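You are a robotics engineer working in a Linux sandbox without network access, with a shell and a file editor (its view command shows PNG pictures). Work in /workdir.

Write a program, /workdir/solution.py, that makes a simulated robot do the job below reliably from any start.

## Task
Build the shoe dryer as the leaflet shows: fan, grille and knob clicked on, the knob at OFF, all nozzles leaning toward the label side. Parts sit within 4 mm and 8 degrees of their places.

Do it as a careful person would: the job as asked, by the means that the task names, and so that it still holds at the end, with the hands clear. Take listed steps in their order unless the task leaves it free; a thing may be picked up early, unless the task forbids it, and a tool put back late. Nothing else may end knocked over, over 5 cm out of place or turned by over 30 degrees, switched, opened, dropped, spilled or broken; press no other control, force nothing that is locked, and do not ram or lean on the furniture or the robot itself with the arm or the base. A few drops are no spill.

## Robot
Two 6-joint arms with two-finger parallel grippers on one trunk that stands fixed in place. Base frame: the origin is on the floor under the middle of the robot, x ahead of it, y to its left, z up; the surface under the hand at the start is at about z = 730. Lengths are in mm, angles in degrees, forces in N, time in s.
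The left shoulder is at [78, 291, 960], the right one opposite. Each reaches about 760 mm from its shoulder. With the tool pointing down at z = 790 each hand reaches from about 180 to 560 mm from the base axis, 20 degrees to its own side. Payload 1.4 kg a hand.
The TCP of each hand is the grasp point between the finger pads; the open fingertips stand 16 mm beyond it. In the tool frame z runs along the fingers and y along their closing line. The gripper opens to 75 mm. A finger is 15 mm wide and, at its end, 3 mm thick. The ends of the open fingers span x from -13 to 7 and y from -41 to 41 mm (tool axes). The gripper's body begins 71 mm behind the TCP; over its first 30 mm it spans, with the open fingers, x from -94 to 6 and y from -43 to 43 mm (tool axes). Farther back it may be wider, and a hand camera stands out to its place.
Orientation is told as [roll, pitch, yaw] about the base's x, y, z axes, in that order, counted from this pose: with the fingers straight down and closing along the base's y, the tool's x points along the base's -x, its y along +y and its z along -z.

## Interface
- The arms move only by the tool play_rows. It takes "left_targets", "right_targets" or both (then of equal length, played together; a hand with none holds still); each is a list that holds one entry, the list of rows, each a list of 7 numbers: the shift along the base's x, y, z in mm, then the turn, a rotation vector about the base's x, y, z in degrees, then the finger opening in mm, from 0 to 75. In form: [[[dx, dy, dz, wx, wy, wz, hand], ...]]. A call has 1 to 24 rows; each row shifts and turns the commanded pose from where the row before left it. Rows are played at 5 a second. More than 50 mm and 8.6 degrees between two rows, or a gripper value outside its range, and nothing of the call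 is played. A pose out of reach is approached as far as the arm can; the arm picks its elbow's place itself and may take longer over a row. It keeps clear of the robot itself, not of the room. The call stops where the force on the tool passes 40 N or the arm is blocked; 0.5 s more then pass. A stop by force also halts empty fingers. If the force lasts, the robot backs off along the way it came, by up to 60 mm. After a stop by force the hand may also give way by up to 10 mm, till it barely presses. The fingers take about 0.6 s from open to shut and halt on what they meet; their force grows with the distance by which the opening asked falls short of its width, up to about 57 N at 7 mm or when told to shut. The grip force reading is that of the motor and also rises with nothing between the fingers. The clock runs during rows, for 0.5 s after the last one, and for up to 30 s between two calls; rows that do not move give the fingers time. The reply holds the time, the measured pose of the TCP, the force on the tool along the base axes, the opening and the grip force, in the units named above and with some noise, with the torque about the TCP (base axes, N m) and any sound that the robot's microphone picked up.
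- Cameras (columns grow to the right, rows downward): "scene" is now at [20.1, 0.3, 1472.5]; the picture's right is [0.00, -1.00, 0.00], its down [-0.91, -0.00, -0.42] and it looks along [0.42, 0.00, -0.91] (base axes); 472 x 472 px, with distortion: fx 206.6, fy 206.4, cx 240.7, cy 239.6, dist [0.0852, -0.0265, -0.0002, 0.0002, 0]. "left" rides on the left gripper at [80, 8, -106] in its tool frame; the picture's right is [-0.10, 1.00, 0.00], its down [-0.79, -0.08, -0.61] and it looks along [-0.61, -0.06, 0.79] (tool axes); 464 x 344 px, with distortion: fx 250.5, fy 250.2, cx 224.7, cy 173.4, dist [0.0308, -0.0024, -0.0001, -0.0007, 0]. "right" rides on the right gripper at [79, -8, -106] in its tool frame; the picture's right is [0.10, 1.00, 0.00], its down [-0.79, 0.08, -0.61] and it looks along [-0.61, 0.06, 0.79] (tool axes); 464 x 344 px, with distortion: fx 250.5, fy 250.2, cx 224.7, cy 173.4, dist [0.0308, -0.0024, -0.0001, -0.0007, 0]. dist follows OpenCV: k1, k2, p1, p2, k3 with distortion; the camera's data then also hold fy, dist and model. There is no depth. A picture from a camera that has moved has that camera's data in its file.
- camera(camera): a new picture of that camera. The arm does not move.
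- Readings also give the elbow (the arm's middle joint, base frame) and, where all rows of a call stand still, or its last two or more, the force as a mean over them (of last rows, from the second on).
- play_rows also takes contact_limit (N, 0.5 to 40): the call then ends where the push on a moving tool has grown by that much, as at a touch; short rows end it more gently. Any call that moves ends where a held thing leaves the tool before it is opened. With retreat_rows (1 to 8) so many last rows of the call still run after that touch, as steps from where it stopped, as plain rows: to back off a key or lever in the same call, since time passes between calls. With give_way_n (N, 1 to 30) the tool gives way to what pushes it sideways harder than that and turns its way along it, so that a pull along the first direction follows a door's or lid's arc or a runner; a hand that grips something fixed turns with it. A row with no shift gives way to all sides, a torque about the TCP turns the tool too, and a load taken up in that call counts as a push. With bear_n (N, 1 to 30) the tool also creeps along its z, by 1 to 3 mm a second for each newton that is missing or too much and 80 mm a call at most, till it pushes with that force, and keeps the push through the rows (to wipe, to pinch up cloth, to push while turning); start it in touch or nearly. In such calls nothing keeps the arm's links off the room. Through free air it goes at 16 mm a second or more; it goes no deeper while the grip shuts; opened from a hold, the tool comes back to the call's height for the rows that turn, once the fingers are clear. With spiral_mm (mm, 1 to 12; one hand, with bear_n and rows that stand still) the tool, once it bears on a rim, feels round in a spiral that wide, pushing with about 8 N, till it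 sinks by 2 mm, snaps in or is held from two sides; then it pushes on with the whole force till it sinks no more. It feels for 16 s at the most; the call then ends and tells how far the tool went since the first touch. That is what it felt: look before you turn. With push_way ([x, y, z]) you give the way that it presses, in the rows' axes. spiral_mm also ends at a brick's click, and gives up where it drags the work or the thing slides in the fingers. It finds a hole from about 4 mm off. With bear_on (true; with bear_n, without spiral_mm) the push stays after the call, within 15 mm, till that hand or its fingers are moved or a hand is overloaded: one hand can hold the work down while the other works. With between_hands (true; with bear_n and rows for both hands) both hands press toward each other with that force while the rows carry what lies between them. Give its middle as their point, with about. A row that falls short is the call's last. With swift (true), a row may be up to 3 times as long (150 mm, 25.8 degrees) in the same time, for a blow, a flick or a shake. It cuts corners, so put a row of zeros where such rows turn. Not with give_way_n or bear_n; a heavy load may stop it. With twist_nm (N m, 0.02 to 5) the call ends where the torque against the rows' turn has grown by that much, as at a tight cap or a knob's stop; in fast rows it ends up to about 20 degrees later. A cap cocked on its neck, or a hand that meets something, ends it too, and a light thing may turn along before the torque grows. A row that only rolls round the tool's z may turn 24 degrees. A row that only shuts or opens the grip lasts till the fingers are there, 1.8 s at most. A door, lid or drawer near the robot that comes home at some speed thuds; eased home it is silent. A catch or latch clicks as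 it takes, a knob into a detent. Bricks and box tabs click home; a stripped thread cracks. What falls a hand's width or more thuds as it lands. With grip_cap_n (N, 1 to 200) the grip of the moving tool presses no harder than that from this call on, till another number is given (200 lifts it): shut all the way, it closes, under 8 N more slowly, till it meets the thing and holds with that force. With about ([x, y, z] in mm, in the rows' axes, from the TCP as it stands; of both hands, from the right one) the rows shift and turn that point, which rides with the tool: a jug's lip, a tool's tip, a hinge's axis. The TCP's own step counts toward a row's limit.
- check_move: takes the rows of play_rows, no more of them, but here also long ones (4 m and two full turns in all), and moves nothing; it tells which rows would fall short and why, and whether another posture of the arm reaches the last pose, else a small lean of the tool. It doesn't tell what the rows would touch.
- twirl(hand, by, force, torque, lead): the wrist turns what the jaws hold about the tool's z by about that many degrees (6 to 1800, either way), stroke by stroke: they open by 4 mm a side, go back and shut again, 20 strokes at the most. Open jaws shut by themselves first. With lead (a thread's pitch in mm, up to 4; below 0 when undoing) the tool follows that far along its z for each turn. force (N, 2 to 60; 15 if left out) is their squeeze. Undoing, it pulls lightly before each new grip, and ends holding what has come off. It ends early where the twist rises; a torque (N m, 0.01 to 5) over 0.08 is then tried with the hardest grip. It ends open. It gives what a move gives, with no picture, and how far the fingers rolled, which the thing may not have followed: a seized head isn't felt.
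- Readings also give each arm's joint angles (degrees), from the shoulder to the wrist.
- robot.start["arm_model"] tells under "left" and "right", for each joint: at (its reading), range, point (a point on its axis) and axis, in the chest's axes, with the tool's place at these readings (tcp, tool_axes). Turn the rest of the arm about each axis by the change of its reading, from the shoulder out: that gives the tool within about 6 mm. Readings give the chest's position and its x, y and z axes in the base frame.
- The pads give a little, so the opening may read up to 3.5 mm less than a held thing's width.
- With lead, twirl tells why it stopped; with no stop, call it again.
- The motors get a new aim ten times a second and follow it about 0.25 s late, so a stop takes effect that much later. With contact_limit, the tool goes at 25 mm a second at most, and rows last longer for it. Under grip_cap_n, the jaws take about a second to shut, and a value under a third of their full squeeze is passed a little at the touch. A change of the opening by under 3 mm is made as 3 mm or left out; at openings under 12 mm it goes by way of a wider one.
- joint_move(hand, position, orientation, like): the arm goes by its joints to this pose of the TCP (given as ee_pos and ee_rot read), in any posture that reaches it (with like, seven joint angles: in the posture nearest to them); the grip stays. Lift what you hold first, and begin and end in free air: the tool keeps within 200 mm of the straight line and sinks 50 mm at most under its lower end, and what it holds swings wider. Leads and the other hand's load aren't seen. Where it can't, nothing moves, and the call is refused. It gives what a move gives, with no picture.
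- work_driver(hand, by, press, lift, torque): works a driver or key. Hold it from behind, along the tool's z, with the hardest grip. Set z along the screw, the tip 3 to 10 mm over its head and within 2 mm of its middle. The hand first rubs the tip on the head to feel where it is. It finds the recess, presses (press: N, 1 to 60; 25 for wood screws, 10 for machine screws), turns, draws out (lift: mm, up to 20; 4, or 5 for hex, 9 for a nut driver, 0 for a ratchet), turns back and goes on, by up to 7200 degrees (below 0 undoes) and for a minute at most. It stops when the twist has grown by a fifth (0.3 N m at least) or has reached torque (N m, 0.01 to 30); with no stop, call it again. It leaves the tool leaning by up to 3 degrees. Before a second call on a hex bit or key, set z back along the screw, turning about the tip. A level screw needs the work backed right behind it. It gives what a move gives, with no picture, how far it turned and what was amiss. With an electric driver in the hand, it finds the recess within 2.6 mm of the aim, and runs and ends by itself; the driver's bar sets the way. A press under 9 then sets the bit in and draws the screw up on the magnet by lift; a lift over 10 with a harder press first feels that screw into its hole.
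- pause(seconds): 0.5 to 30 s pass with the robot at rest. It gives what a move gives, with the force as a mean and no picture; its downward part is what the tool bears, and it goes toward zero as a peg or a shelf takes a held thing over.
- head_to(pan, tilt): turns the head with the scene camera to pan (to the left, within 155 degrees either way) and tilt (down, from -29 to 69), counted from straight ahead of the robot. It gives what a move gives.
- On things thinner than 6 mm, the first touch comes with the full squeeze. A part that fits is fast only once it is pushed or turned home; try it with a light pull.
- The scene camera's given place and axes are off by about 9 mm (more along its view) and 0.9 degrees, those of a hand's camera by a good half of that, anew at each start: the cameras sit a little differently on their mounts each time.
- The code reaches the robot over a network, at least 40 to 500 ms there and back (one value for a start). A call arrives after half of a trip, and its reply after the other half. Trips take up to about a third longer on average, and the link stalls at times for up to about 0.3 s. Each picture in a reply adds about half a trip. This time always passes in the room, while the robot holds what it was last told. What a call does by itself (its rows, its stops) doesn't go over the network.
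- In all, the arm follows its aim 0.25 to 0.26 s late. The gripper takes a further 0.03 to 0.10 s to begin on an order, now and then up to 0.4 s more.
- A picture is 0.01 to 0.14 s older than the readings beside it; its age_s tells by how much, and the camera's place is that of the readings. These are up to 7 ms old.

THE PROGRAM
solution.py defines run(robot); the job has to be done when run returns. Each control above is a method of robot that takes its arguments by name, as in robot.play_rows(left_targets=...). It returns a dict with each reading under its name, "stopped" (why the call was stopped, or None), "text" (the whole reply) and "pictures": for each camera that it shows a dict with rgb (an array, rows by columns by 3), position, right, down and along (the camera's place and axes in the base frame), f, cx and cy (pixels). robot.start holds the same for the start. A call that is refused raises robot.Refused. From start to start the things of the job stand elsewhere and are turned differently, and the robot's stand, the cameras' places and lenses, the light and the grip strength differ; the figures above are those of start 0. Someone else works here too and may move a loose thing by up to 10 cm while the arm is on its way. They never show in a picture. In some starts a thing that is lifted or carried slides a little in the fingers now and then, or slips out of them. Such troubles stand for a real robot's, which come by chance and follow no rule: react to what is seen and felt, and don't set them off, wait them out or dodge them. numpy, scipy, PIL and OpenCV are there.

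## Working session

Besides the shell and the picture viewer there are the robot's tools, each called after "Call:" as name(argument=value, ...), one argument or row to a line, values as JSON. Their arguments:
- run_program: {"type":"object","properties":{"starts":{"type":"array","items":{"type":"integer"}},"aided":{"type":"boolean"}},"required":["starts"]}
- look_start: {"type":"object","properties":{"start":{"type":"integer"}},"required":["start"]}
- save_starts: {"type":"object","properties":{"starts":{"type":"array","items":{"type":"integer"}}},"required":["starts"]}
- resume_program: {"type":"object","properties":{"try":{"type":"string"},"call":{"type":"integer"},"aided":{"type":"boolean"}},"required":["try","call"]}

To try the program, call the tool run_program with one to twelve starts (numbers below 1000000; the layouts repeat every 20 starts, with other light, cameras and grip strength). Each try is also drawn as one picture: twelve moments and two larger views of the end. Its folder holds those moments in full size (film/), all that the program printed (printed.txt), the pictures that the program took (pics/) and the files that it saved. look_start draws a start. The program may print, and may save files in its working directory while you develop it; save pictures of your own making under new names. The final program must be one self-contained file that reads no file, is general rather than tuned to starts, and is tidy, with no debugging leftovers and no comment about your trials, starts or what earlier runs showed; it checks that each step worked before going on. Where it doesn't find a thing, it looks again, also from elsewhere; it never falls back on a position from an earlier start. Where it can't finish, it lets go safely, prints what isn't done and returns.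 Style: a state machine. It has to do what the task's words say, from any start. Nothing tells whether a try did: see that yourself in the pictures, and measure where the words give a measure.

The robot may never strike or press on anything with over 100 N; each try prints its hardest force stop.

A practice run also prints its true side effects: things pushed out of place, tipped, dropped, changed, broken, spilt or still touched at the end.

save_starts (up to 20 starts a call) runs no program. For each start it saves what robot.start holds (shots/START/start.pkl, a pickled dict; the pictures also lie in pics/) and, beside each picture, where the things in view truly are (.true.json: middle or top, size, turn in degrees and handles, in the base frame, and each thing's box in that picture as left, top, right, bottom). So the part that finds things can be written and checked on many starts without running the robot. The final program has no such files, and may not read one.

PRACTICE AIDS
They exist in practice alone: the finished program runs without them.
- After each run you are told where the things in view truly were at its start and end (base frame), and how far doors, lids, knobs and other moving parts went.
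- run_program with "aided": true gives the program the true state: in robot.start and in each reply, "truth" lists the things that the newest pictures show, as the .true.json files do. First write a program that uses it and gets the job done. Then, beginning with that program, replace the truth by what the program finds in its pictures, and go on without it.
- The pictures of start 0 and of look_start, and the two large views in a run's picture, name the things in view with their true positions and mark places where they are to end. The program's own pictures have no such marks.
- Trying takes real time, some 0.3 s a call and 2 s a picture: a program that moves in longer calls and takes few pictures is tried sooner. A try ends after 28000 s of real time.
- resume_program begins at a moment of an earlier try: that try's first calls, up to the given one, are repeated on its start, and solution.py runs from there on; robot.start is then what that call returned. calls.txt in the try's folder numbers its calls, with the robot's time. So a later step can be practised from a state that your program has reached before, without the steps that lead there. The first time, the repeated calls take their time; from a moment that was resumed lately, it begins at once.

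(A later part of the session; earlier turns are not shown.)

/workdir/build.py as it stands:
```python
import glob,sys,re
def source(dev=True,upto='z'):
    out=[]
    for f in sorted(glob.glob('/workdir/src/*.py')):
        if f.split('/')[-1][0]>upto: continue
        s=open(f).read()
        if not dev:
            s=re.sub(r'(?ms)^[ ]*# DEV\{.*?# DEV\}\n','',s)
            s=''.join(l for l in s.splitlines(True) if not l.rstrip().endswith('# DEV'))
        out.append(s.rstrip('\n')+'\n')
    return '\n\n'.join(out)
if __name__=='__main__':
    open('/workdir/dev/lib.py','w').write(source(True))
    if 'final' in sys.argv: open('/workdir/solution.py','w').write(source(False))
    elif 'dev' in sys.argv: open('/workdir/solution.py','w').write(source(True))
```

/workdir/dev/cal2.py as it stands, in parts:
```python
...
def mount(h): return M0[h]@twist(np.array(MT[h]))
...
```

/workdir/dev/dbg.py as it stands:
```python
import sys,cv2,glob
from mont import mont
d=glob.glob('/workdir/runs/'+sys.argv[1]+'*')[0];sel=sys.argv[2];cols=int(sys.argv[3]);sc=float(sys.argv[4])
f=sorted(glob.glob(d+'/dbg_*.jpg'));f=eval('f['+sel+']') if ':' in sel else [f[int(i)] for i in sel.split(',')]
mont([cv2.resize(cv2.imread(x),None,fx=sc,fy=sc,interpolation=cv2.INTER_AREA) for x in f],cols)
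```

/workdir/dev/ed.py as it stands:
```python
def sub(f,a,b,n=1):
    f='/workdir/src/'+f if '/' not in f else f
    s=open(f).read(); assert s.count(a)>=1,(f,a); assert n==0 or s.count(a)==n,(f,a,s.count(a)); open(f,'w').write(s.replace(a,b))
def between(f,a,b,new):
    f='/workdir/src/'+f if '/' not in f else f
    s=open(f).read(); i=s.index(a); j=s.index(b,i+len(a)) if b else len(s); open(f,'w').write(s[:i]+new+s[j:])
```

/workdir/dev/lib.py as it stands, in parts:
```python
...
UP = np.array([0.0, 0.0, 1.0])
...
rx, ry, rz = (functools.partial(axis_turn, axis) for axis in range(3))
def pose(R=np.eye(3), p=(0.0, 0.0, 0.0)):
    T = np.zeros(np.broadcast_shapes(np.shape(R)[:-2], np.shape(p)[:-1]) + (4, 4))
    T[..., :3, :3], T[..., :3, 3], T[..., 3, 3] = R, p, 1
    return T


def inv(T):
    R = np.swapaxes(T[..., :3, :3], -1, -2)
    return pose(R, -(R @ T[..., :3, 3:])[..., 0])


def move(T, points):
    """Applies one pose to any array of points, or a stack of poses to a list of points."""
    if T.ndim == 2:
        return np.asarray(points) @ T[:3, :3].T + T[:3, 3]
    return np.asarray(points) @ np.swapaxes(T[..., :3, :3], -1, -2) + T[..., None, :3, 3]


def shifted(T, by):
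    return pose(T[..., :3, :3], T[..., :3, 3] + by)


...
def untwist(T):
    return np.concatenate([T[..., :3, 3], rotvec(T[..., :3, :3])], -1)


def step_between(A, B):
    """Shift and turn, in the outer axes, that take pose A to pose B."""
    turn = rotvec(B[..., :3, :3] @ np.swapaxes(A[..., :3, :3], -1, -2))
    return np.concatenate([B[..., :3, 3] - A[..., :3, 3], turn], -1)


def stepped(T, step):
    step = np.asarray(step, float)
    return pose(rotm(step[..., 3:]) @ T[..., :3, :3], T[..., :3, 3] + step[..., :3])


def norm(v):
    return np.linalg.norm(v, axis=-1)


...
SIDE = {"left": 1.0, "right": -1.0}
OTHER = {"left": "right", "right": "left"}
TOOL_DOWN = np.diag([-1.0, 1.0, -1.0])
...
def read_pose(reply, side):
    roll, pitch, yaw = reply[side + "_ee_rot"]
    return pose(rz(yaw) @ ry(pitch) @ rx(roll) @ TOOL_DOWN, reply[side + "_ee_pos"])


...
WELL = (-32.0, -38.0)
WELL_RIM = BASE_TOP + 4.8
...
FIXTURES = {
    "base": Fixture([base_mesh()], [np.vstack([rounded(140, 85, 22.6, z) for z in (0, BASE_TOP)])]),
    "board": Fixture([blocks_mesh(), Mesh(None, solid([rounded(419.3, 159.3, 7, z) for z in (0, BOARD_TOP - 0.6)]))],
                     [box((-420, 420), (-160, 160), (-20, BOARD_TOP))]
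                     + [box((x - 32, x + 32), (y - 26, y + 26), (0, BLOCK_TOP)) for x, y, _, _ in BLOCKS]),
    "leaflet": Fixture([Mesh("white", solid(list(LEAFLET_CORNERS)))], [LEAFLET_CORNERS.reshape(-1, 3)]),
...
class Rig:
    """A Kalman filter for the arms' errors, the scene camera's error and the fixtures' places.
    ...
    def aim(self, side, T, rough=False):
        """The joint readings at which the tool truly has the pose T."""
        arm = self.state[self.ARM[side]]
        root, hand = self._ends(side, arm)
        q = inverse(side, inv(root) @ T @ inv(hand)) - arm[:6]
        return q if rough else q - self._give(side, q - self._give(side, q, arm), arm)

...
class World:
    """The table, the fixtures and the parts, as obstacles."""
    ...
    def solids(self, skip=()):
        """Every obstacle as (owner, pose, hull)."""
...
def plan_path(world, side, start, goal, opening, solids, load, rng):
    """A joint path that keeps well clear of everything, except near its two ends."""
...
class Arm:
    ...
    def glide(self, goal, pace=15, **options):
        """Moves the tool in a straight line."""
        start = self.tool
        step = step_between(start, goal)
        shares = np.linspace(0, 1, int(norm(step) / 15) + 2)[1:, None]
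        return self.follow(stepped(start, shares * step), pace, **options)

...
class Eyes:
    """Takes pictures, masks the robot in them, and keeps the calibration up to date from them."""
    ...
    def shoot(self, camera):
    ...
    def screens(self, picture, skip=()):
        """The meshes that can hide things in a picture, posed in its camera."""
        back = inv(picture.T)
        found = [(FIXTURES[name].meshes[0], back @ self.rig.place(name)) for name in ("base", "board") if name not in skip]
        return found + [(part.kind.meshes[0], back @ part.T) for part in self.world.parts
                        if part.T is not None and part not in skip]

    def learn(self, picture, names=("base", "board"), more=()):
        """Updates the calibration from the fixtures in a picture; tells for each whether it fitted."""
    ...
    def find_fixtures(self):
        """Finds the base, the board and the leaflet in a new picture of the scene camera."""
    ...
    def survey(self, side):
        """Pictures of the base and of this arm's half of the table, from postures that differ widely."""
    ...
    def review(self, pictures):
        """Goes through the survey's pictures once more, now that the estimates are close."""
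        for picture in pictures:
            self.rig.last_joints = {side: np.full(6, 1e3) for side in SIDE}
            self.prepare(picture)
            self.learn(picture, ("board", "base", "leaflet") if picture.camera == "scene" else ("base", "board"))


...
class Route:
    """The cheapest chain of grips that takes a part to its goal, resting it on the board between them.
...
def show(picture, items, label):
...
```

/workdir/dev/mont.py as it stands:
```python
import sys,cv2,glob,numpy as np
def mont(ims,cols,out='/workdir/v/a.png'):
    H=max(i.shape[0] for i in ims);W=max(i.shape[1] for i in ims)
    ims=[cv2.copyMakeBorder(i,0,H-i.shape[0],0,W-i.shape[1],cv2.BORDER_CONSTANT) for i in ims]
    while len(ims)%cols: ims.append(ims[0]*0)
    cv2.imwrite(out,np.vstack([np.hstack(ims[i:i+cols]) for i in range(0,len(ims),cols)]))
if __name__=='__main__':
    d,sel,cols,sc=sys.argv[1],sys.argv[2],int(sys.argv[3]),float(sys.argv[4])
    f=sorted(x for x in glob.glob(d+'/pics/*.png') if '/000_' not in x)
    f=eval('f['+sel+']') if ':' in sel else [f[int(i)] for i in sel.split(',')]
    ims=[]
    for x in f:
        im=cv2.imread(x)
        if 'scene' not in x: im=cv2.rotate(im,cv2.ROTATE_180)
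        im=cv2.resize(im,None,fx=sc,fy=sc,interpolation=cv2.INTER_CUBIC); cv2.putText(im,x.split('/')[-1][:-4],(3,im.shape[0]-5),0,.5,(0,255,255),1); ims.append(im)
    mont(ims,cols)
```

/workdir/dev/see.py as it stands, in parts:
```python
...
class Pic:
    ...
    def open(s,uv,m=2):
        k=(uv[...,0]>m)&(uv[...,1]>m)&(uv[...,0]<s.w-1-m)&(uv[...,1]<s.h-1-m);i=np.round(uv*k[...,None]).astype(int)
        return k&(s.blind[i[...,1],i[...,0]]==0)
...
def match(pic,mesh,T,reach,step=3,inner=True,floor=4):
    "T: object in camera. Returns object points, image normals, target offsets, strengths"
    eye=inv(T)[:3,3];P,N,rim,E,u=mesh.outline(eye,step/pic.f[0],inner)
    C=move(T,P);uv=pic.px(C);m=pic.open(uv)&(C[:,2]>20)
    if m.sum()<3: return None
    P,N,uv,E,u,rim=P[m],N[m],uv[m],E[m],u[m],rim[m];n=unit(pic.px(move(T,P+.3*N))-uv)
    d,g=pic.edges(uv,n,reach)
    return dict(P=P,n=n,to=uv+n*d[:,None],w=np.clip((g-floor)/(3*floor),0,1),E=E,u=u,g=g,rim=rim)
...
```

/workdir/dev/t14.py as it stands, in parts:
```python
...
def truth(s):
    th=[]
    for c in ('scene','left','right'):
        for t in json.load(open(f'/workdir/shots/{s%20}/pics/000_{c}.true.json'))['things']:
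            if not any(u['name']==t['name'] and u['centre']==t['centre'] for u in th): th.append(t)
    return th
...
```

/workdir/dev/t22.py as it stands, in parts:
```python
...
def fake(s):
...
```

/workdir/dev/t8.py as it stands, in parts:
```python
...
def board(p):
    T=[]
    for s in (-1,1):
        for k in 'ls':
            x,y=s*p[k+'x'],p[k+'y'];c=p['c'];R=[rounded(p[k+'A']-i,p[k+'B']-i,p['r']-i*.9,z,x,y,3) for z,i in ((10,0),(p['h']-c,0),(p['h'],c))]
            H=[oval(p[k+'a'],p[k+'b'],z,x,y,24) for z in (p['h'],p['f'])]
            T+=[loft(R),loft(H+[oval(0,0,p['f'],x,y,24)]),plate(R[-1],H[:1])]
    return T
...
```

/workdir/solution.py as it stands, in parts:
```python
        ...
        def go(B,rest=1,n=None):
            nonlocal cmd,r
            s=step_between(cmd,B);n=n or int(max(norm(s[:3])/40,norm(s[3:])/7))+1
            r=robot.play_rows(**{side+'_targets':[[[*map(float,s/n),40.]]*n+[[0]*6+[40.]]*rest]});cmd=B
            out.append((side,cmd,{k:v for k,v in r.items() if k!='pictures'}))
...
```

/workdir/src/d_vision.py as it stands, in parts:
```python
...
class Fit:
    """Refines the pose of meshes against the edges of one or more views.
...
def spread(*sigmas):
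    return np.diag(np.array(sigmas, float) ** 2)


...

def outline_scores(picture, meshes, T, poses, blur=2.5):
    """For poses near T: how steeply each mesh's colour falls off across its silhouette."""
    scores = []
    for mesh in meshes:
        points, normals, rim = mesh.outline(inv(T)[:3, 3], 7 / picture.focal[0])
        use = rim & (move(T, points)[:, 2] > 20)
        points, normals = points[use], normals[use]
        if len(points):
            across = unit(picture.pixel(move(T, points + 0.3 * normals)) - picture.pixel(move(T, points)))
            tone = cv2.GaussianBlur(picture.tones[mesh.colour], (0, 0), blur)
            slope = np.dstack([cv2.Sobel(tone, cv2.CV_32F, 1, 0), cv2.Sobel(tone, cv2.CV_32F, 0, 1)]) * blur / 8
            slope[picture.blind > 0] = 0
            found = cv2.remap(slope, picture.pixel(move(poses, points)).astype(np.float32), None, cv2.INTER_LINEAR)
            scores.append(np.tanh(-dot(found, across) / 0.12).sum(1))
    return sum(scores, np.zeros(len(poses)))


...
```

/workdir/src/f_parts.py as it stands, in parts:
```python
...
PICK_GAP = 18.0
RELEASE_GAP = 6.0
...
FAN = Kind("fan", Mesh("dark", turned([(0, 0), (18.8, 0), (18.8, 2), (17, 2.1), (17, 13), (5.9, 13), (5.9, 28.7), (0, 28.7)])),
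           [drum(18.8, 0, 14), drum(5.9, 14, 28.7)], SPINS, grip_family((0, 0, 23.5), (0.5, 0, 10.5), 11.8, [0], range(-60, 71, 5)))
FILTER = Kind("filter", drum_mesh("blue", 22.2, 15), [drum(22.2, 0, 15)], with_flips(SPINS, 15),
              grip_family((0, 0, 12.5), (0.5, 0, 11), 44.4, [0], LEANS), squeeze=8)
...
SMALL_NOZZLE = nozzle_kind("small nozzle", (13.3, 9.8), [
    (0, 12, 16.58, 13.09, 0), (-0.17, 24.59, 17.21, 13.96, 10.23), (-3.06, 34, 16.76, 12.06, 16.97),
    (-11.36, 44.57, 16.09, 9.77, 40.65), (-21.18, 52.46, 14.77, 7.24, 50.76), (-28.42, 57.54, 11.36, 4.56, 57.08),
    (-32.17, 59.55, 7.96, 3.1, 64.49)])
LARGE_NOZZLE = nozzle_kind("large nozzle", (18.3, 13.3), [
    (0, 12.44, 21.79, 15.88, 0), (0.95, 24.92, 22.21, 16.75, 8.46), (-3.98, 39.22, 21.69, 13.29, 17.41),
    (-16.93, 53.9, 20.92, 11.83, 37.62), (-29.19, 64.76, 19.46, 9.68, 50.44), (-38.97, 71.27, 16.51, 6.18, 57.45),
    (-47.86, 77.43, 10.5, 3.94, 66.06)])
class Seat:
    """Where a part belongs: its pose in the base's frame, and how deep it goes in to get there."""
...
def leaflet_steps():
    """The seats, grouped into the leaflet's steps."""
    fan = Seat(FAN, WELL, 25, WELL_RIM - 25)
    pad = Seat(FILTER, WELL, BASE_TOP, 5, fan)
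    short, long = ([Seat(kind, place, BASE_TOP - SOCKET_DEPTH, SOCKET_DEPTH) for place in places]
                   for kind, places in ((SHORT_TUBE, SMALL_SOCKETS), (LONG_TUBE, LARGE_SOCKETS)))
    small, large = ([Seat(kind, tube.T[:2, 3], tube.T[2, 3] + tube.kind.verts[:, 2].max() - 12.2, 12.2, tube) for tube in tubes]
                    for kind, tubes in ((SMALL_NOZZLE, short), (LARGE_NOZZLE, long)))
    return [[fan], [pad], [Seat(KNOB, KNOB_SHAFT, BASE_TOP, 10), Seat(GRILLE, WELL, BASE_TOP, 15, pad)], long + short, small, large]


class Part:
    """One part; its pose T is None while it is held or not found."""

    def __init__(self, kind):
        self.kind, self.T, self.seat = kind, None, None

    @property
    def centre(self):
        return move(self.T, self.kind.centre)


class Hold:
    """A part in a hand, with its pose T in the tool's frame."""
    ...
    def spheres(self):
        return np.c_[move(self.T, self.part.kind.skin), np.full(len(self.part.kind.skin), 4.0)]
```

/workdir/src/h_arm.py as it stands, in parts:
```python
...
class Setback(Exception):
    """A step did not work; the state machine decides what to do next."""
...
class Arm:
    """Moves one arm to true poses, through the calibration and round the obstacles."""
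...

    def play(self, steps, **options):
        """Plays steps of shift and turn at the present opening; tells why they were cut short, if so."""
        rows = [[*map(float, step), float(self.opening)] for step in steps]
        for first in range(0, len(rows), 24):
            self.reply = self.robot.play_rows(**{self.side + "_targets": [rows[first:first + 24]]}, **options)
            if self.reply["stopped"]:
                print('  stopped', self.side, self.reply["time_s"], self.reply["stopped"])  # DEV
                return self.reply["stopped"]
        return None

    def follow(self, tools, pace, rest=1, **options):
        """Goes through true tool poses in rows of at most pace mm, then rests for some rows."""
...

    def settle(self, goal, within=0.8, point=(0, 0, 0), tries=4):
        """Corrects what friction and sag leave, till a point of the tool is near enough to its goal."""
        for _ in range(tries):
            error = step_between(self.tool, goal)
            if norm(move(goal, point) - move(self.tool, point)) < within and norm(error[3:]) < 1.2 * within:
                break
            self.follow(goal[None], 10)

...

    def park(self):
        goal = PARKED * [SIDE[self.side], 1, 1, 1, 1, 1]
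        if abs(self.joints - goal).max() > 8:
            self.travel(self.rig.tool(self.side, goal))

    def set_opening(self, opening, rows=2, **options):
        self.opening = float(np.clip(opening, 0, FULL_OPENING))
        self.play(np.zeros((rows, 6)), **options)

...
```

```bash
cd /workdir; python3 - <<'E'
import sys; sys.path.insert(0,'dev')
from ed import *
sub('f_parts.py','fan = Seat(FAN, WELL, 25, WELL_RIM - 25)','fan = Seat(FAN, WELL, 29.5, WELL_RIM - 29.5)')
between('h_arm.py','    def settle(self','    def park(self','''    def creep(self, goal, way=-UP, point=(0, 0, 0), stride=5.0, within=0.8, **options):
        """Brings a point of the tool to its goal along a way, in short calls that also steer it onto that line.

        Friction makes each reversal of a joint uncertain, so it never backs up and leaves small turns alone.
        """
        spare = 3
        for _ in range(40):
            tool = self.tool
            error = move(goal, point) - move(tool, point)
            ahead, askew = max(error @ way, 0), norm(step_between(tool, goal)[3:]) > 0.8
            across = error - (error @ way) * way
            if ahead < 0.8:
                spare -= 1
                if spare < 0 or (norm(across) < within and not askew):
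                    break
            R = (goal if askew else tool)[:3, :3]
            place = move(tool, point) + across + min(ahead, stride) * way
            stopped = self.follow(pose(R, place - R @ point)[None], 10, **options)
            if stopped:
                return stopped
        return None

    def relax(self):
        """Takes back the command till the tool no longer presses, so that it won't jump when it lets go."""
        for _ in range(8):
            if norm(self.force) < 3.5:
                break
            self.play([np.r_[np.clip(self.force / 2, -8, 8), 0, 0, 0], np.zeros(6), np.zeros(6)])

    def travel(self, goal, skip=()):
        """Goes to a tool pose along a planned path, the last stretch slowly and from a new reading."""
        load = None if self.held is None else self.held.spheres()
        width = self.opening if self.held is None else self.width
        end = self.rig.aim(self.side, goal)
        path = plan_path(self.world, self.side, self.joints, end, width, self.world.solids(skip), load, self.rng)
        if path is None:
            raise Setback("no free path")
        tools = self.rig.tool(self.side, path[1:])
        for stretch, pace in ((tools[:-4], 42 if self.held is None else 30), (tools[-4:], 18)):
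            stopped = len(stretch) and self.follow(stretch, pace)
            if stopped:
                raise Setback("a move was stopped: " + str(stopped))

''')
sub('h_arm.py','''    def play(self, steps''','''    @property
    def force(self):
        return np.array(self.reply[self.side + "_ft_force"])

    def play(self, steps''')
sub('d_vision.py','''def outline_scores(''','''def spread_in_room(T, point, *sigmas):
    """Covariance of twists of a frame at T, from shifts and turns about a point along the outer axes."""
    turn, lever = np.kron(np.eye(2), T[:3, :3].T), np.eye(6)
    lever[:3, 3:] = np.radians(np.cross(point, np.eye(3)).T)
    return lever @ turn @ spread(*sigmas) @ turn.T @ lever.T


def outline_scores(''')
E
python3 build.py
cat > dev/sol_exp2.py <<'E'
import sys,pickle,time,re
sys.path.insert(0,'/workdir/dev')
from t22 import *
def run(robot):
    S=[s for s in range(20) if abs(np.array(pickle.load(open(f'/workdir/shots/{s}/start.pkl','rb'))['left_ee_pos'])-robot.start['left_ee_pos']).max()<3][0]
    print('layout',S)
    rng=np.random.default_rng(0);rig=Rig(robot.start);world=World(rig)
    arms={s:Arm(robot,world,s,rng) for s in SIDE};eyes=Eyes(robot,world,arms,rng)
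    for a in arms.values(): a.park()
    p,res=eyes.find_fixtures();P=[]
    for s in SIDE: P+=eyes.survey(s);arms[s].park()
    eyes.review(P+[p])
    f=fake(S);X=rig.place('board')@inv(f.rig.place('board'));world.parts=f.parts;world.unknown_below=0
    for q in world.parts: q.T=X@q.T
    def look(part,pics,doubt,reaches=(8,6,4,3,2,2)):
        fit=Fit([(q,inv(q.T),eyes.screens(q,[part]),.7 if len(pics)>1 else .01) for q in pics],part.kind.meshes,part.T,spread_in_room(part.T,part.kind.centre,*doubt),reaches)
        print('look',part.kind.name,fit.count,round(fit.quality,2),step_between(part.T,fit.T));part.T=fit.T
        show(pics[-1],[(part.kind.meshes,inv(pics[-1].T)@fit.T)],part.kind.name)
    def inhand(arm,pic,doubt):
        h=arm.held;fit=Fit([(pic,inv(rig.mount[arm.side]),(),.01)],h.part.kind.meshes,h.T,spread_in_room(h.T,inv(h.T)[:3,3],*doubt),(6,4,3,2,2))
        print('inhand',fit.count,round(fit.quality,2),step_between(h.T,fit.T));h.T=fit.T
    def say(tag,arm,seat):
        r=arm.reply;print(tag,untwist(inv(rig.place('base')@seat.T)@arm.tool@arm.held.T),r[arm.side+'_ft_force'],r['stopped'],[l for l in r['text'].split('\n') if not re.match(r'(left|right|time_s|chest|head pan|stops so)',l)])
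    for seat in [s for st in leaflet_steps() for s in st]:
      try:
        H=rig.place('base')@seat.T;print('=====',seat.kind.name)
        c=[q for q in world.parts if q.kind is seat.kind and not q.seat]
        if not c or (seat.under and not seat.under.part): print('skip');continue
        part=min(c,key=lambda q:abs(q.centre[1]-H[1,3]))
        r=Route(world,part,H,seat.depth);leg=r.leg
        if leg is None or not leg.final: print('skip');continue
        arm=arms[leg.side];arms[OTHER[leg.side]].park();print(r.chain);part.T=leg.source
        arm.set_opening(leg.width+PICK_GAP,grip_cap_n=part.kind.squeeze)
        arm.travel(part.T@leg.grip@pose(p=(0,0,-55)));pic=eyes.shoot(arm.side);look(part,[pic],(4,4,1,.5,.5,3))
        G=part.T@leg.grip;arm.creep(G@pose(p=(0,0,-30)),G[:3,2],stride=12);pic=eyes.shoot(arm.side);look(part,[pic],(2,2,1,.5,.5,1))
        G=part.T@leg.grip;arm.creep(G,G[:3,2],stride=8);print('at',step_between(arm.tool,G))
        arm.set_opening(0,rows=6);print('width',arm.width,leg.width,arm.reply[arm.side+'_finger_force'])
        if abs(arm.width-leg.width)>5: raise Setback('empty')
        arm.held=Hold(arm.side,part,inv(arm.tool)@part.T,leg.width);part.T=None
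        arm.creep(shifted(arm.tool,30*UP),UP,stride=8,within=3);pic=eyes.shoot(arm.side);inhand(arm,pic,(2,2,2,2,2,2))
        show(pic,[(part.kind.meshes,inv(rig.mount[arm.side])@arm.held.T)],'held')
        spin=inv(H)@leg.target
        for k,up in enumerate((25,10)):
            goal=lambda: shifted(rig.place('base')@seat.T@spin,(seat.depth+up)*UP)@inv(arm.held.T)
            if k==0: arm.travel(goal())
            else: arm.creep(goal(),point=arm.held.T[:3,3])
            pic=eyes.shoot(arm.side);inhand(arm,pic,(1,1,1,1,1,1));Th=inv(rig.mount[arm.side])@arm.held.T
            print(eyes.learn(pic,['base'],[(part.kind.meshes[0],Th)]),rig.note);say('hover',arm,seat)
        items=[(part.kind.meshes,Th),(FIXTURES['base'].meshes,inv(pic.T)@rig.place('base'))]
        if seat.kind in (SMALL_NOZZLE,LARGE_NOZZLE):
            tube=seat.under.part;fit=Fit([(pic,inv(pic.T),[(part.kind.meshes[0],Th),(FIXTURES['base'].meshes[0],inv(pic.T)@rig.place('base'))],.01)],tube.kind.meshes,tube.T,spread(1.5,1.5,1,1,1,1),(6,4,3,2,2))
            print('tube',fit.count,fit.quality,untwist(inv(tube.T)@fit.T));items.append((tube.kind.meshes,inv(pic.T)@fit.T))
            top=move(fit.T,[0,0,tube.kind.verts[:,2].max()]);nom=move(rig.place('base')@seat.T,[0,0,seat.depth]);print('top off',top-nom)
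            spin=inv(rig.place('base')@seat.T)@shifted(rig.place('base')@seat.T@spin,top-nom)
        show(pic,items,'hover')
        up=2 if seat.kind is not FAN else -26
        arm.creep(goal(),point=arm.held.T[:3,3],stride=3);say('ready',arm,seat)
        if seat.kind is FILTER: arm.play(np.zeros((8,6)),bear_n=4,push_way=[0,0,-1],spiral_mm=4);say('spiral',arm,seat)
        else:
            arm.play(np.zeros((8,6)),bear_n=28,push_way=[0,0,-1],spiral_mm=4);say('spiral',arm,seat)
            arm.play(np.zeros((10,6)),bear_n=30,push_way=[0,0,-1]);say('push',arm,seat)
        arm.relax();say('relaxed',arm,seat)
        pic=eyes.shoot(arm.side);inhand(arm,pic,(2,2,2,2,2,2));say('end',arm,seat);show(pic,[(part.kind.meshes,inv(rig.mount[arm.side])@arm.held.T)],'pushed')
        G2=arm.tool;part.T=arm.tool@arm.held.T;part.seat=seat;seat.part=part;arm.held=None
        arm.set_opening(leg.width+RELEASE_GAP,4);print('opened',step_between(G2,arm.tool));arm.creep(arm.tool@pose(p=(0,0,-45)),-arm.tool[:3,2],stride=8,within=3)
        pic=eyes.shoot(arm.side);eyes.learn(pic,['base']);look(part,[pic],(1,1,4,1,1,2));print('seated',untwist(inv(rig.place('base')@seat.T)@part.T))
        part.T=rig.place('base')@seat.T@inv(H)@leg.target
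      except Setback as e: print('setback',e);break
    for a in arms.values(): a.park()
E
cp dev/sol_exp2.py solution.py; python3 dev/t22.py 10 2>&1 | cut -c1-200; python3 -c "
import pickle
for s in range(20): print(s,pickle.load(open(f'/workdir/shots/{s}/start.pkl','rb'))['left_ee_pos'],end='; ')"
```

```text
layout 10
   fan 0 (1.3, [('left', [334.0, 47.0, 740.0], 20), ('left', [447.0, 2.0, 770.0], 20)]) 0.4
   filter 0 (1.7, [('left', [304.0, 143.0, 740.0], 0), ('left', [447.0, 2.0, 800.0], 0)]) 0.4
   knob 0 (1.2, [('right', [282.0, -149.0, 740.0], 0), ('right', [443.0, -74.0, 800.0], 0)]) 0.2
   grille 0 (1.4, [('left', [289.0, -64.0, 740.0], 0), ('left', [447.0, 2.0, 800.0], 0)]) 0.4
   long tube 0 (2.2, [('left', [543.0, 336.0, 740.0], 30), ('left', [530.0, 25.0, 780.0], 30)]) 0.1
   long tube 0 (1.1, [('right', [470.0, -297.0, 740.0], 20), ('right', [530.0, -85.0, 780.0], 20)]) 0.1
   short tube 0 (0.5, [('left', [515.0, 224.0, 740.0], 10), ('left', [445.0, 78.0, 780.0], 10)]) 0.1
   small nozzle 0 (0.8, [('left', [373.0, 146.0, 740.0], 10), ('left', [445.0, 78.0, 843.0], 10)]) 0.1
   small nozzle 0 (0.3, [('right', [313.0, -274.0, 740.0], 10), ('right', [445.0, -138.0, 843.0], 10)]) 0.1
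   large nozzle 0 (9.5, [('left', [444.0, 326.0, 740.0], 10), ('left', [492.0, 251.0, 740.0], 10), ('left', [492.0, 251.0, 740.0], 40), ('left', [530.0, 25.0, 898.0], 40)]) 0.8
   large nozzle 128 (21.3, [('right', [311.0, -517.0, 764.0], 20), ('right', [314.0, -325.0, 774.0], 20), ('right', [314.0, -325.0, 774.0], 40), ('right', [530.0, -85.0, 898.0], 90)]) 1.0
0 [296.4, 155.7, 980.1]; 1 [286.6, 168.5, 1027.5]; 2 [315.5, 237.6, 1030.8]; 3 [304.9, 137.6, 981.0]; 4 [312.8, 117.6, 980.1]; 5 [273.7, 448.8, 979.2]; 6 [271.6, 193.3, 1032.5]; 7 [290.2, 418.4, 978.6]; 8 [277.9, 440.1, 979.0]; 9 [309.5, 125.8, 980.0]; 10 [272.0, 447.9, 1001.7]; 11 [310.9, 119.6, 980.3]; 12 [318.2, 105.9, 979.9]; 13 [254.8, 473.7, 979.7]; 14 [297.0, 405.9, 978.5]; 15 [303.9, 251.2, 1030.9]; 16 [304.0, 140.3, 980.1]; 17 [340.3, 199.2, 980.3]; 18 [290.6, 420.4, 1010.2]; 19 [287.4, 421.5, 978.3]; 
```

Call:
run_program(
  starts=[10],
)

```text
start 10: the program ran to its end; ended at 747 s after 422 calls; force stops 0; side effects: none; picture: runs/019_start10/film.png
truly, at the start (base frame, mm): white dryer base middle [485.0, -30.0, 775.0], turned -90.0 degrees; blue air filter middle [304.0, 143.0, 747.0], turned 126.0 degrees; short air tube middle [515.0, 224.0, 777.0], turned 49.0 degrees; small orange nozzle middle [378.0, 155.0, 771.0], turned 151.0 degrees; small orange nozzle middle [308.0, -266.0, 771.0], turned -147.0 degrees; long air tube middle [543.0, 336.0, 805.0], turned 12.0 degrees; large orange nozzle middle [451.0, 340.0, 780.0], turned 153.0 degrees; long air tube middle [470.0, -297.0, 805.0], turned -169.0 degrees; large orange nozzle middle [345.0, -540.0, 752.0], turned -118.0 degrees; black fan rotor middle [334.0, 47.0, 754.0], turned -134.0 degrees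; grey fan grille middle [289.0, -64.0, 749.0], turned 115.0 degrees; black timer knob middle [282.0, -149.0, 748.0], turned 121.0 degrees; brown work board middle [430.0, -30.0, 744.0], turned -90.0 degrees
truly, at the end (base frame, mm): white dryer base middle [488.0, -30.0, 775.0], turned -90.0 degrees; short air tube middle [554.0, 191.0, 753.0], turned 50.0 degrees; small orange nozzle middle [379.0, 155.0, 771.0], turned 151.0 degrees; short air tube middle [642.0, -343.0, 746.0], turned -179.0 degrees; small orange nozzle middle [308.0, -266.0, 771.0], turned -147.0 degrees; long air tube middle [533.0, 25.0, 849.0], turned 82.0 degrees; large orange nozzle middle [452.0, 243.0, 762.0], turned -8.0 degrees; long air tube middle [534.0, -85.0, 849.0], turned -91.0 degrees; large orange nozzle middle [345.0, -540.0, 752.0], turned -118.0 degrees; grey fan grille middle [450.0, 2.0, 812.0], turned -160.0 degrees; black timer knob middle [446.0, -74.0, 809.0], turned -90.0 degrees
-0.23 -0.  ]
{'base': True} ('base', 129, 0.93, 4.82, 2.43)
hover [-2.91 -0.51 45.51 -0.07 -0.04  0.16] [-1.7, 1.2, -0.9] None []
inhand 82 0.88 [ 0.45 -0.11  0.31 -0.02  0.03 -0.12]
{'base': True} ('base', 142, 0.93, 1.29, 1.48)
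hover [ 0.27 -1.03 27.73 -0.17 -0.13  0.26] [1.5, -0.5, -0.5] None []
ready [ 0.25  0.92 19.73  0.04 -0.25  0.4 ] [-0.1, -1.0, 0.0] None []
spiral [ 0.54  5.01  4.31  2.82 -0.69 -0.82] [-4.8, 0.3, 8.8] None ['the left tool went since the first touch: [0.3, -0.4, -0.4]']
push [ 1.85  9.84  3.24  4.59 -0.96 -0.66] [-10.1, 3.5, 21.7] None []
relaxed [ 2.17 12.27  4.78  6.29 -2.06  0.06] [-3.4, 2.3, 4.5] None []
inhand 82 0.42 [ 4.49  0.27 -1.94  0.28  1.85 -0.04]
end [ 1.92  7.49  3.74  4.43 -2.31 -0.05] [-3.4, 2.3, 4.5] None []
opened [-11.05   4.48 -16.53   0.92   3.11   0.1 ]
look long tube 110 0.7 [-0.85  1.46 -0.53  2.15  0.27  0.23]
seated [ 0.45  6.67  3.2   4.17 -0.15  0.1 ]
===== long tube
[('right', [472.0, -297.0, 740.0], 20), ('right', [532.0, -85.0, 780.0], 20)]
look long tube 140 0.72 [-0.13  0.25  1.61  0.14 -0.06  0.95]
look long tube 158 0.68 [ 0.03  0.27  0.43 -0.08 -0.04 -0.07]
at [ 0.53 -0.15 -0.14  0.09  0.02  0.08]
width 41.9 43.4 50.8
inhand 86 0.63 [ 0.33  0.11 -0.27 -0.5  -0.14  0.04]
inhand 84 0.83 [-1.68  0.33  0.25 -0.23 -0.82  0.04]
{'base': True} ('base', 109, 1.0, 1.19, 2.19)
hover [-0.51  1.9  43.71  0.66  0.22 -0.08] [-7.4, -3.0, -2.4] None []
inhand 83 0.76 [-0.04 -0.03  0.01  0.11 -0.03  0.09]
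{'base': True} ('base', 110, 0.99, 4.72, 1.2)
hover [-0.3  -0.42 28.5   0.03 -0.08  0.1 ] [-6.8, -3.2, -1.9] None []
ready [-0.06 -0.25 22.44  0.04  0.01  0.13] [-0.2, 0.3, 0.0] None []
spiral [-1.53  1.52  3.26  1.2  -0.22 -0.12] [-9.2, -6.0, 8.7] None ['the right tool went since the first touch: [0.1, -0.3, -0.1]']
push [-2.37  4.16  1.03  2.22  0.03  0.1 ] [-4.6, -2.2, 24.1] None []
relaxed [-1.87  5.08  3.83  3.14  0.38  0.15] [2.2, 0.1, 6.8] None []
inhand 72 0.5 [ 0.83  0.42 -1.06 -0.38  0.82  0.12]
end [-2.3   3.91  4.49  2.31  0.78  0.16] [2.2, 0.1, 6.8] None []
opened [ -4.54  -1.31 -14.92  -0.52   1.9    0.16]
look long tube 133 0.65 [-1.35 -1.42  0.12 -0.51  1.27 -0.13]
seated [-0.88  2.57  4.61  1.04  0.27  0.04]
===== short tube
[('left', [516.0, 225.0, 740.0], 10), ('left', [447.0, 78.0, 780.0], 10)]
look short tube 90 0.02 [-1.58 -0.83 -0.11  0.   -0.01  0.07]
look short tube 106 0.0 [ 0.39 -0.61 -0.04  0.01  0.01 -0.01]
at [-0.85 -0.21  2.36  0.05  0.56 -0.37]
width 0.0 26.4 37.5
setback empty
```

```bash
cd /workdir; grep -E "=====|spiral|push|relaxed|opened|seated|ready|width|^at|end |stopped" runs/019_start10/printed.txt | cut -c1-210 | head -40
```

```text
===== fan
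at [-0.35  0.27 -0.94 -0.37 -0.4   0.03]
width 10.2 11.8 51.4
ready [ 0.19 -0.3   9.47 -0.38  0.05 60.45] [-2.2, 1.4, 0.9] None []
spiral [ 0.87  1.31 -0.24 -0.15 -2.27 59.5 ] [-6.7, 3.2, 9.9] None ['the left tool went since the first touch: [0.4, -0.2, -0.1]']
push [ 1.31  0.61 -2.21  0.17 -2.11 60.05] [-9.2, 5.6, 26.1] None ['heard: snap']
relaxed [ 1.65  1.63 -1.09  1.83 -4.65 60.04] [-0.2, -0.3, 5.4] None []
end [ 2.21  0.9  -1.14  1.55 -4.67 60.04] [-0.2, -0.3, 5.4] None []
opened [-4.01  2.71 -0.01  0.51  1.08 -0.08]
seated [ 2.14  1.01 -0.03  1.51 -4.67 60.05]
===== filter
at [ 0.01  0.59  0.05 -0.17 -0.17 -0.05]
width 43.1 44.4 10.1
ready [  0.09  -0.16   6.81  -0.12  -0.21 150.05] [1.5, -0.1, 0.7] None []
spiral [  1.64   0.37   0.43  -1.45  -1.33 149.57] [-2.3, 3.1, 5.3] None ['the left tool went since the first touch: [-0.1, 0.0, 0.3]']
relaxed [  1.16   0.76   0.88  -1.49  -1.74 150.16] [-1.1, 0.6, 0.6] None []
end [  1.8    0.08   0.24  -2.44  -1.44 150.  ] [-1.1, 0.6, 0.6] None []
opened [ 0.2   0.39 -0.1   0.16 -0.11  0.01]
seated [  1.4   -1.23  -0.18  -2.69  -1.53 149.9 ]
===== knob
at [ 0.32  0.55  0.73  0.06 -0.13  0.21]
width 25.4 26.6 51.8
ready [ 0.34 -0.34 12.02 -0.07  0.11  0.26] [0.2, 1.4, 0.4] None []
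  stopped right 389.7 stopped in row 8 (right hand): it sank and bears again, or is held from two sides; the commanded pose is now the measured one
spiral [ 0.98  2.03 -1.29 -0.22 -0.44  0.16] [0.7, 0.8, -0.5] stopped in row 8 (right hand): it sank and bears again, or is held from two sides; the commanded pose is now the measured one ['the right tool went 
push [ 0.4   2.72 -4.83  0.65 -1.04  0.37] [-1.1, 1.7, 20.4] None []
relaxed [ 0.05  2.38 -2.44  1.3  -0.78  0.26] [0.1, 0.9, 3.7] None []
end [-0.01  2.25 -1.87  1.29 -0.69  0.29] [0.1, 0.9, 3.7] None []
opened [-0.42 -0.21 -2.5   0.02  0.31 -0.  ]
seated [ 0.09  0.39 -0.6   1.18 -0.63  0.45]
===== grille
at [ 0.5   0.57  1.84 -0.22  0.25 -0.29]
width 55.8 57 50.8
ready [  -0.31    0.18   16.52   -0.23   -0.47 -149.65] [-6.9, -6.8, -2.2] None []
spiral [  -0.08    2.99    4.89   -1.41    2.03 -149.48] [1.7, 3.2, 10.5] None ['the right tool went since the first touch: [0.0, -0.5, 0.6]']
push [  -0.77    3.62    0.75   -0.67    2.93 -149.46] [-3.5, 2.7, 24.7] None []
relaxed [  -0.85    3.03    3.38   -0.38    3.43 -149.45] [-2.3, -0.5, 6.8] None []
end [  -0.75    2.6     4.19   -0.07    2.49 -149.51] [-2.3, -0.5, 6.8] None []
opened [-1.34 -1.08 -5.56 -0.51  0.5   0.02]
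seated [   0.46    0.96    3.45    0.25    1.49 -149.59]
```

View /workdir/runs/019_start10/film.png

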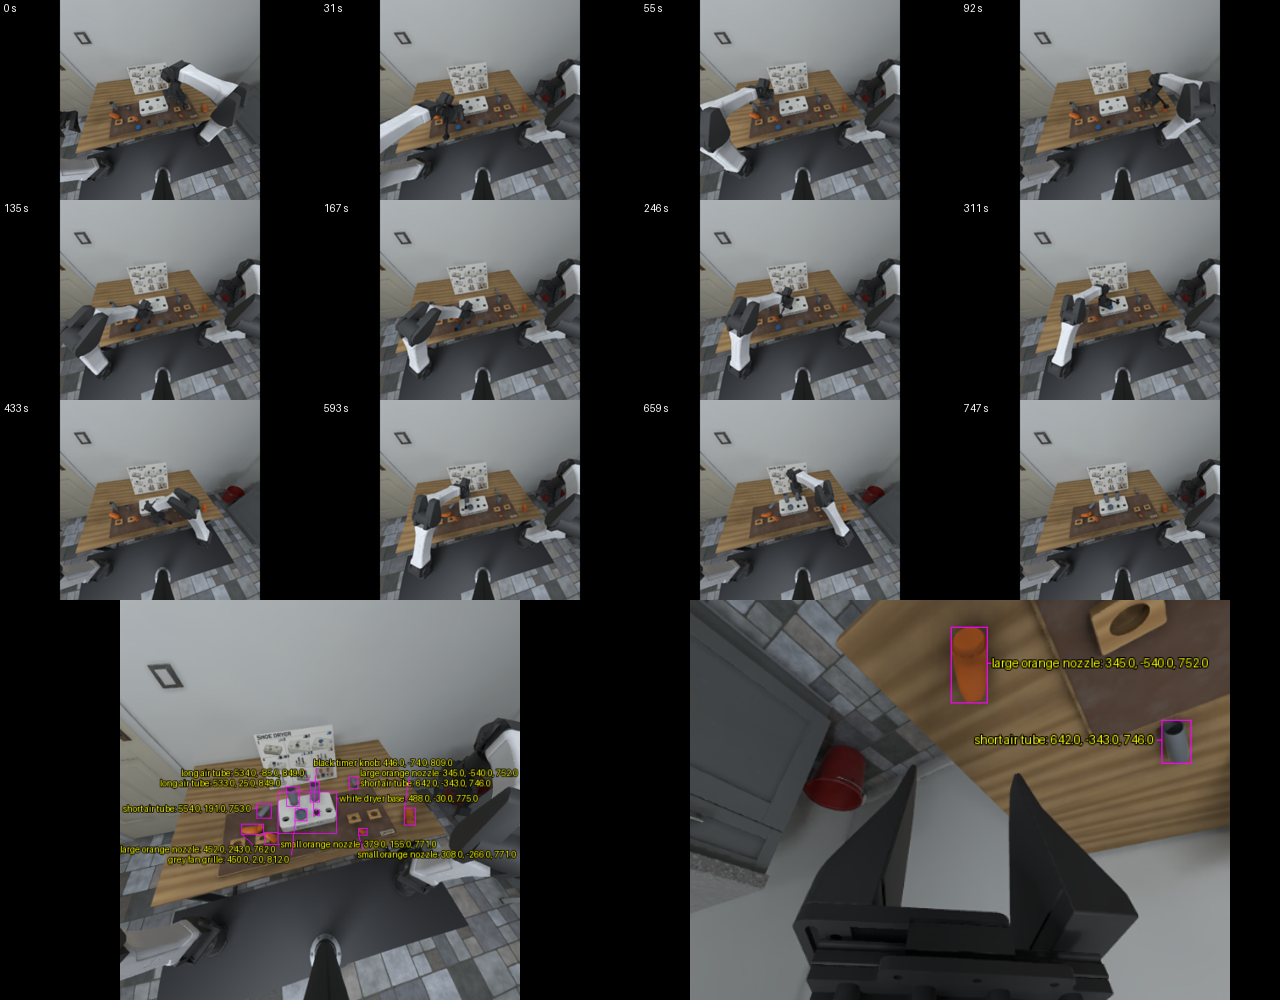

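```bash
cd /workdir; grep -E "spiral" runs/019_start10/printed.txt | sed -n 3p | cut -c200-600; python3 -c "
import json;d=json.load(open('shots/10/pics/000_scene.true.json'));print(d.keys());print(d['things'][1])"; ls runs/019_start10/ | grep dbg | wc -l; cd dev; python3 dbg.py 019 '12:36' 6 0.28
```

```text
 tool went since the first touch: [2.7, -0.2, -11.1]', 'heard: snap', 'stopped in row 8 (right hand): it sank and bears again, or is held from two sides; the commanded pose is now the measured one']
dict_keys(['time_s', 'things'])
{'name': 'blue air filter', 'centre': [304.0, 143.0, 747.0], 'size': [45.0, 45.0, 15.0], 'yaw': 126.0, 'tilt': 0, 'foot_top_z': [740.0, 755.0], 'box': [178, 294, 191, 308]}
38
```

View /workdir/v/a.png

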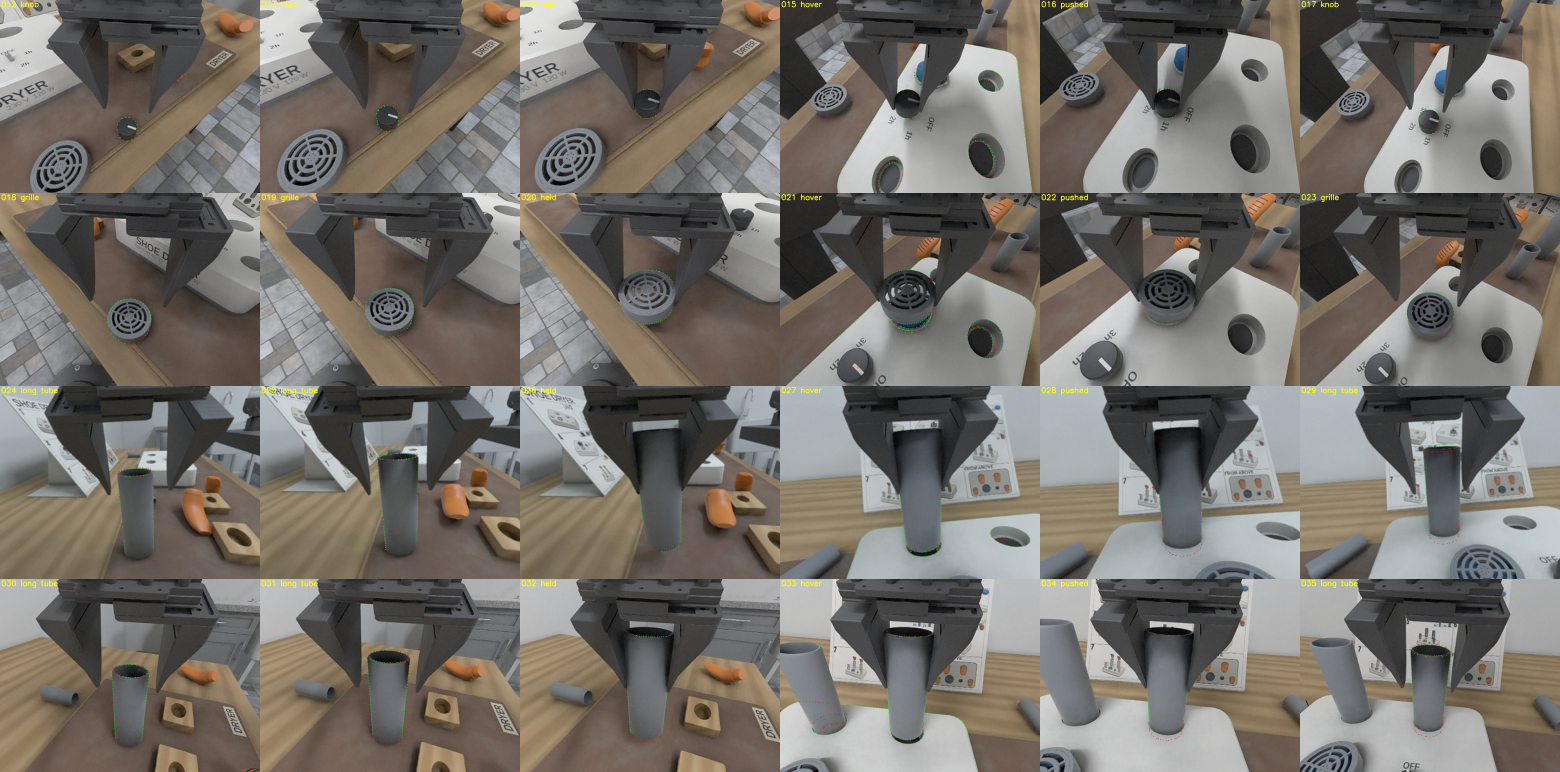

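```bash
cd /workdir; grep -n "camera" runs/019_start10/calls.txt | sed -n 42,46p | cut -c1-160; awk 'NR>=295 && NR<=318' runs/019_start10/calls.txt | cut -c1-170; ls runs/019_start10/pics | sed -n 84,92p
```

```text
245:245 429.9 s camera
258:258 446.9 s camera
261:261 452.3 s camera
265:265 456.9 s camera
280:280 496.8 s camera
295 524.0 s play_rows
296 525.6 s play_rows
297 526.1 s camera
298 527.8 s play_rows
299 529.3 s play_rows
300 530.6 s play_rows
301 531.0 s camera
302 532.6 s play_rows
303 533.9 s play_rows
304 535.2 s play_rows
305 536.5 s play_rows
306 537.8 s play_rows
307 540.3 s play_rows
308 541.6 s play_rows
309 542.9 s play_rows
310 544.2 s play_rows
311 545.5 s play_rows
312 546.8 s play_rows
313 547.2 s camera
314 550.8 s play_rows
315 552.4 s play_rows
316 552.9 s camera
317 554.6 s play_rows
318 555.9 s play_rows
266_right.png
277_right.json
277_right.png
281_right.json
281_right.png
285_right.json
285_right.png
299_right.json
299_right.png
```

```bash
cd /workdir
python3 - <<'E'
import sys; sys.path.insert(0,'dev')
from t14 import truth
for t in truth(11): print(t['name'],t['centre'],t['tilt'],end=' | ')
E
cat > solution.py <<'E'
import sys,pickle
sys.path.insert(0,'/workdir/dev')
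from lib import *
def run(robot):
    rng=np.random.default_rng(0);rig=Rig(robot.start);world=World(rig);log=[]
    for side,xy,R in (('left',(400,560),rz(20)@ry(-15)@TOOL_DOWN),('right',(430,-520),rz(-50)@rx(15)@TOOL_DOWN)):
        arm=Arm(robot,world,side,rng);arm.set_opening(0,6)
        arm.glide(pose(R,[*xy,950]),30);arm.glide(pose(R,[*xy,790]),20)
        print(arm.glide(pose(R,[*xy,720]),3,contact_limit=8));print(arm.reply['text'])
        arm.play(np.zeros((3,6)));cmd=read_pose(arm.reply,side);c0=cmd
        for k in range(45):
            off=np.r_[rng.normal(0,3,2),-min(k*2,12)+rng.normal(0,2),rng.normal(0,1.2,3)]*(k>0)
            new=stepped(c0,off)
            if arm.play([step_between(cmd,new),*np.zeros((3,6))]): break
            cmd=new;r=arm.reply
            log.append((side,cmd,read_pose(r,side),r[side+'_ft_force'],r[side+'_moment'],r[side+'_joint angles']))
        arm.glide(pose(R,[*xy,900]),20)
    pickle.dump(log,open('log.pkl','wb'))
E
```

```text
white dryer base [485.0, -80.0, 775.0] 0 | blue air filter [290.0, -41.0, 747.0] 0 | short air tube [511.0, 158.0, 777.0] 0 | small orange nozzle [444.0, 215.0, 771.0] 0 | short air tube [606.0, -441.0, 767.0] 0 | small orange nozzle [465.0, -299.0, 751.0] 66 | long air tube [588.0, 167.0, 805.0] 0 | large orange nozzle [409.0, 340.0, 770.0] 0 | long air tube [487.0, -489.0, 805.0] 0 | large orange nozzle [482.0, -375.0, 754.0] 62 | black fan rotor [273.0, 87.0, 754.0] 0 | grey fan grille [330.0, -132.0, 749.0] 0 | black timer knob [330.0, -207.0, 748.0] 0 | brown work board [430.0, -80.0, 744.0] 0 | 
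```

```bash
cd /workdir; sed -i 's/(400,560)/(400,470)/; s/(430,-520),rz(-50)/(340,-590),rz(-30)/' solution.py
```

```text
(no output)
```

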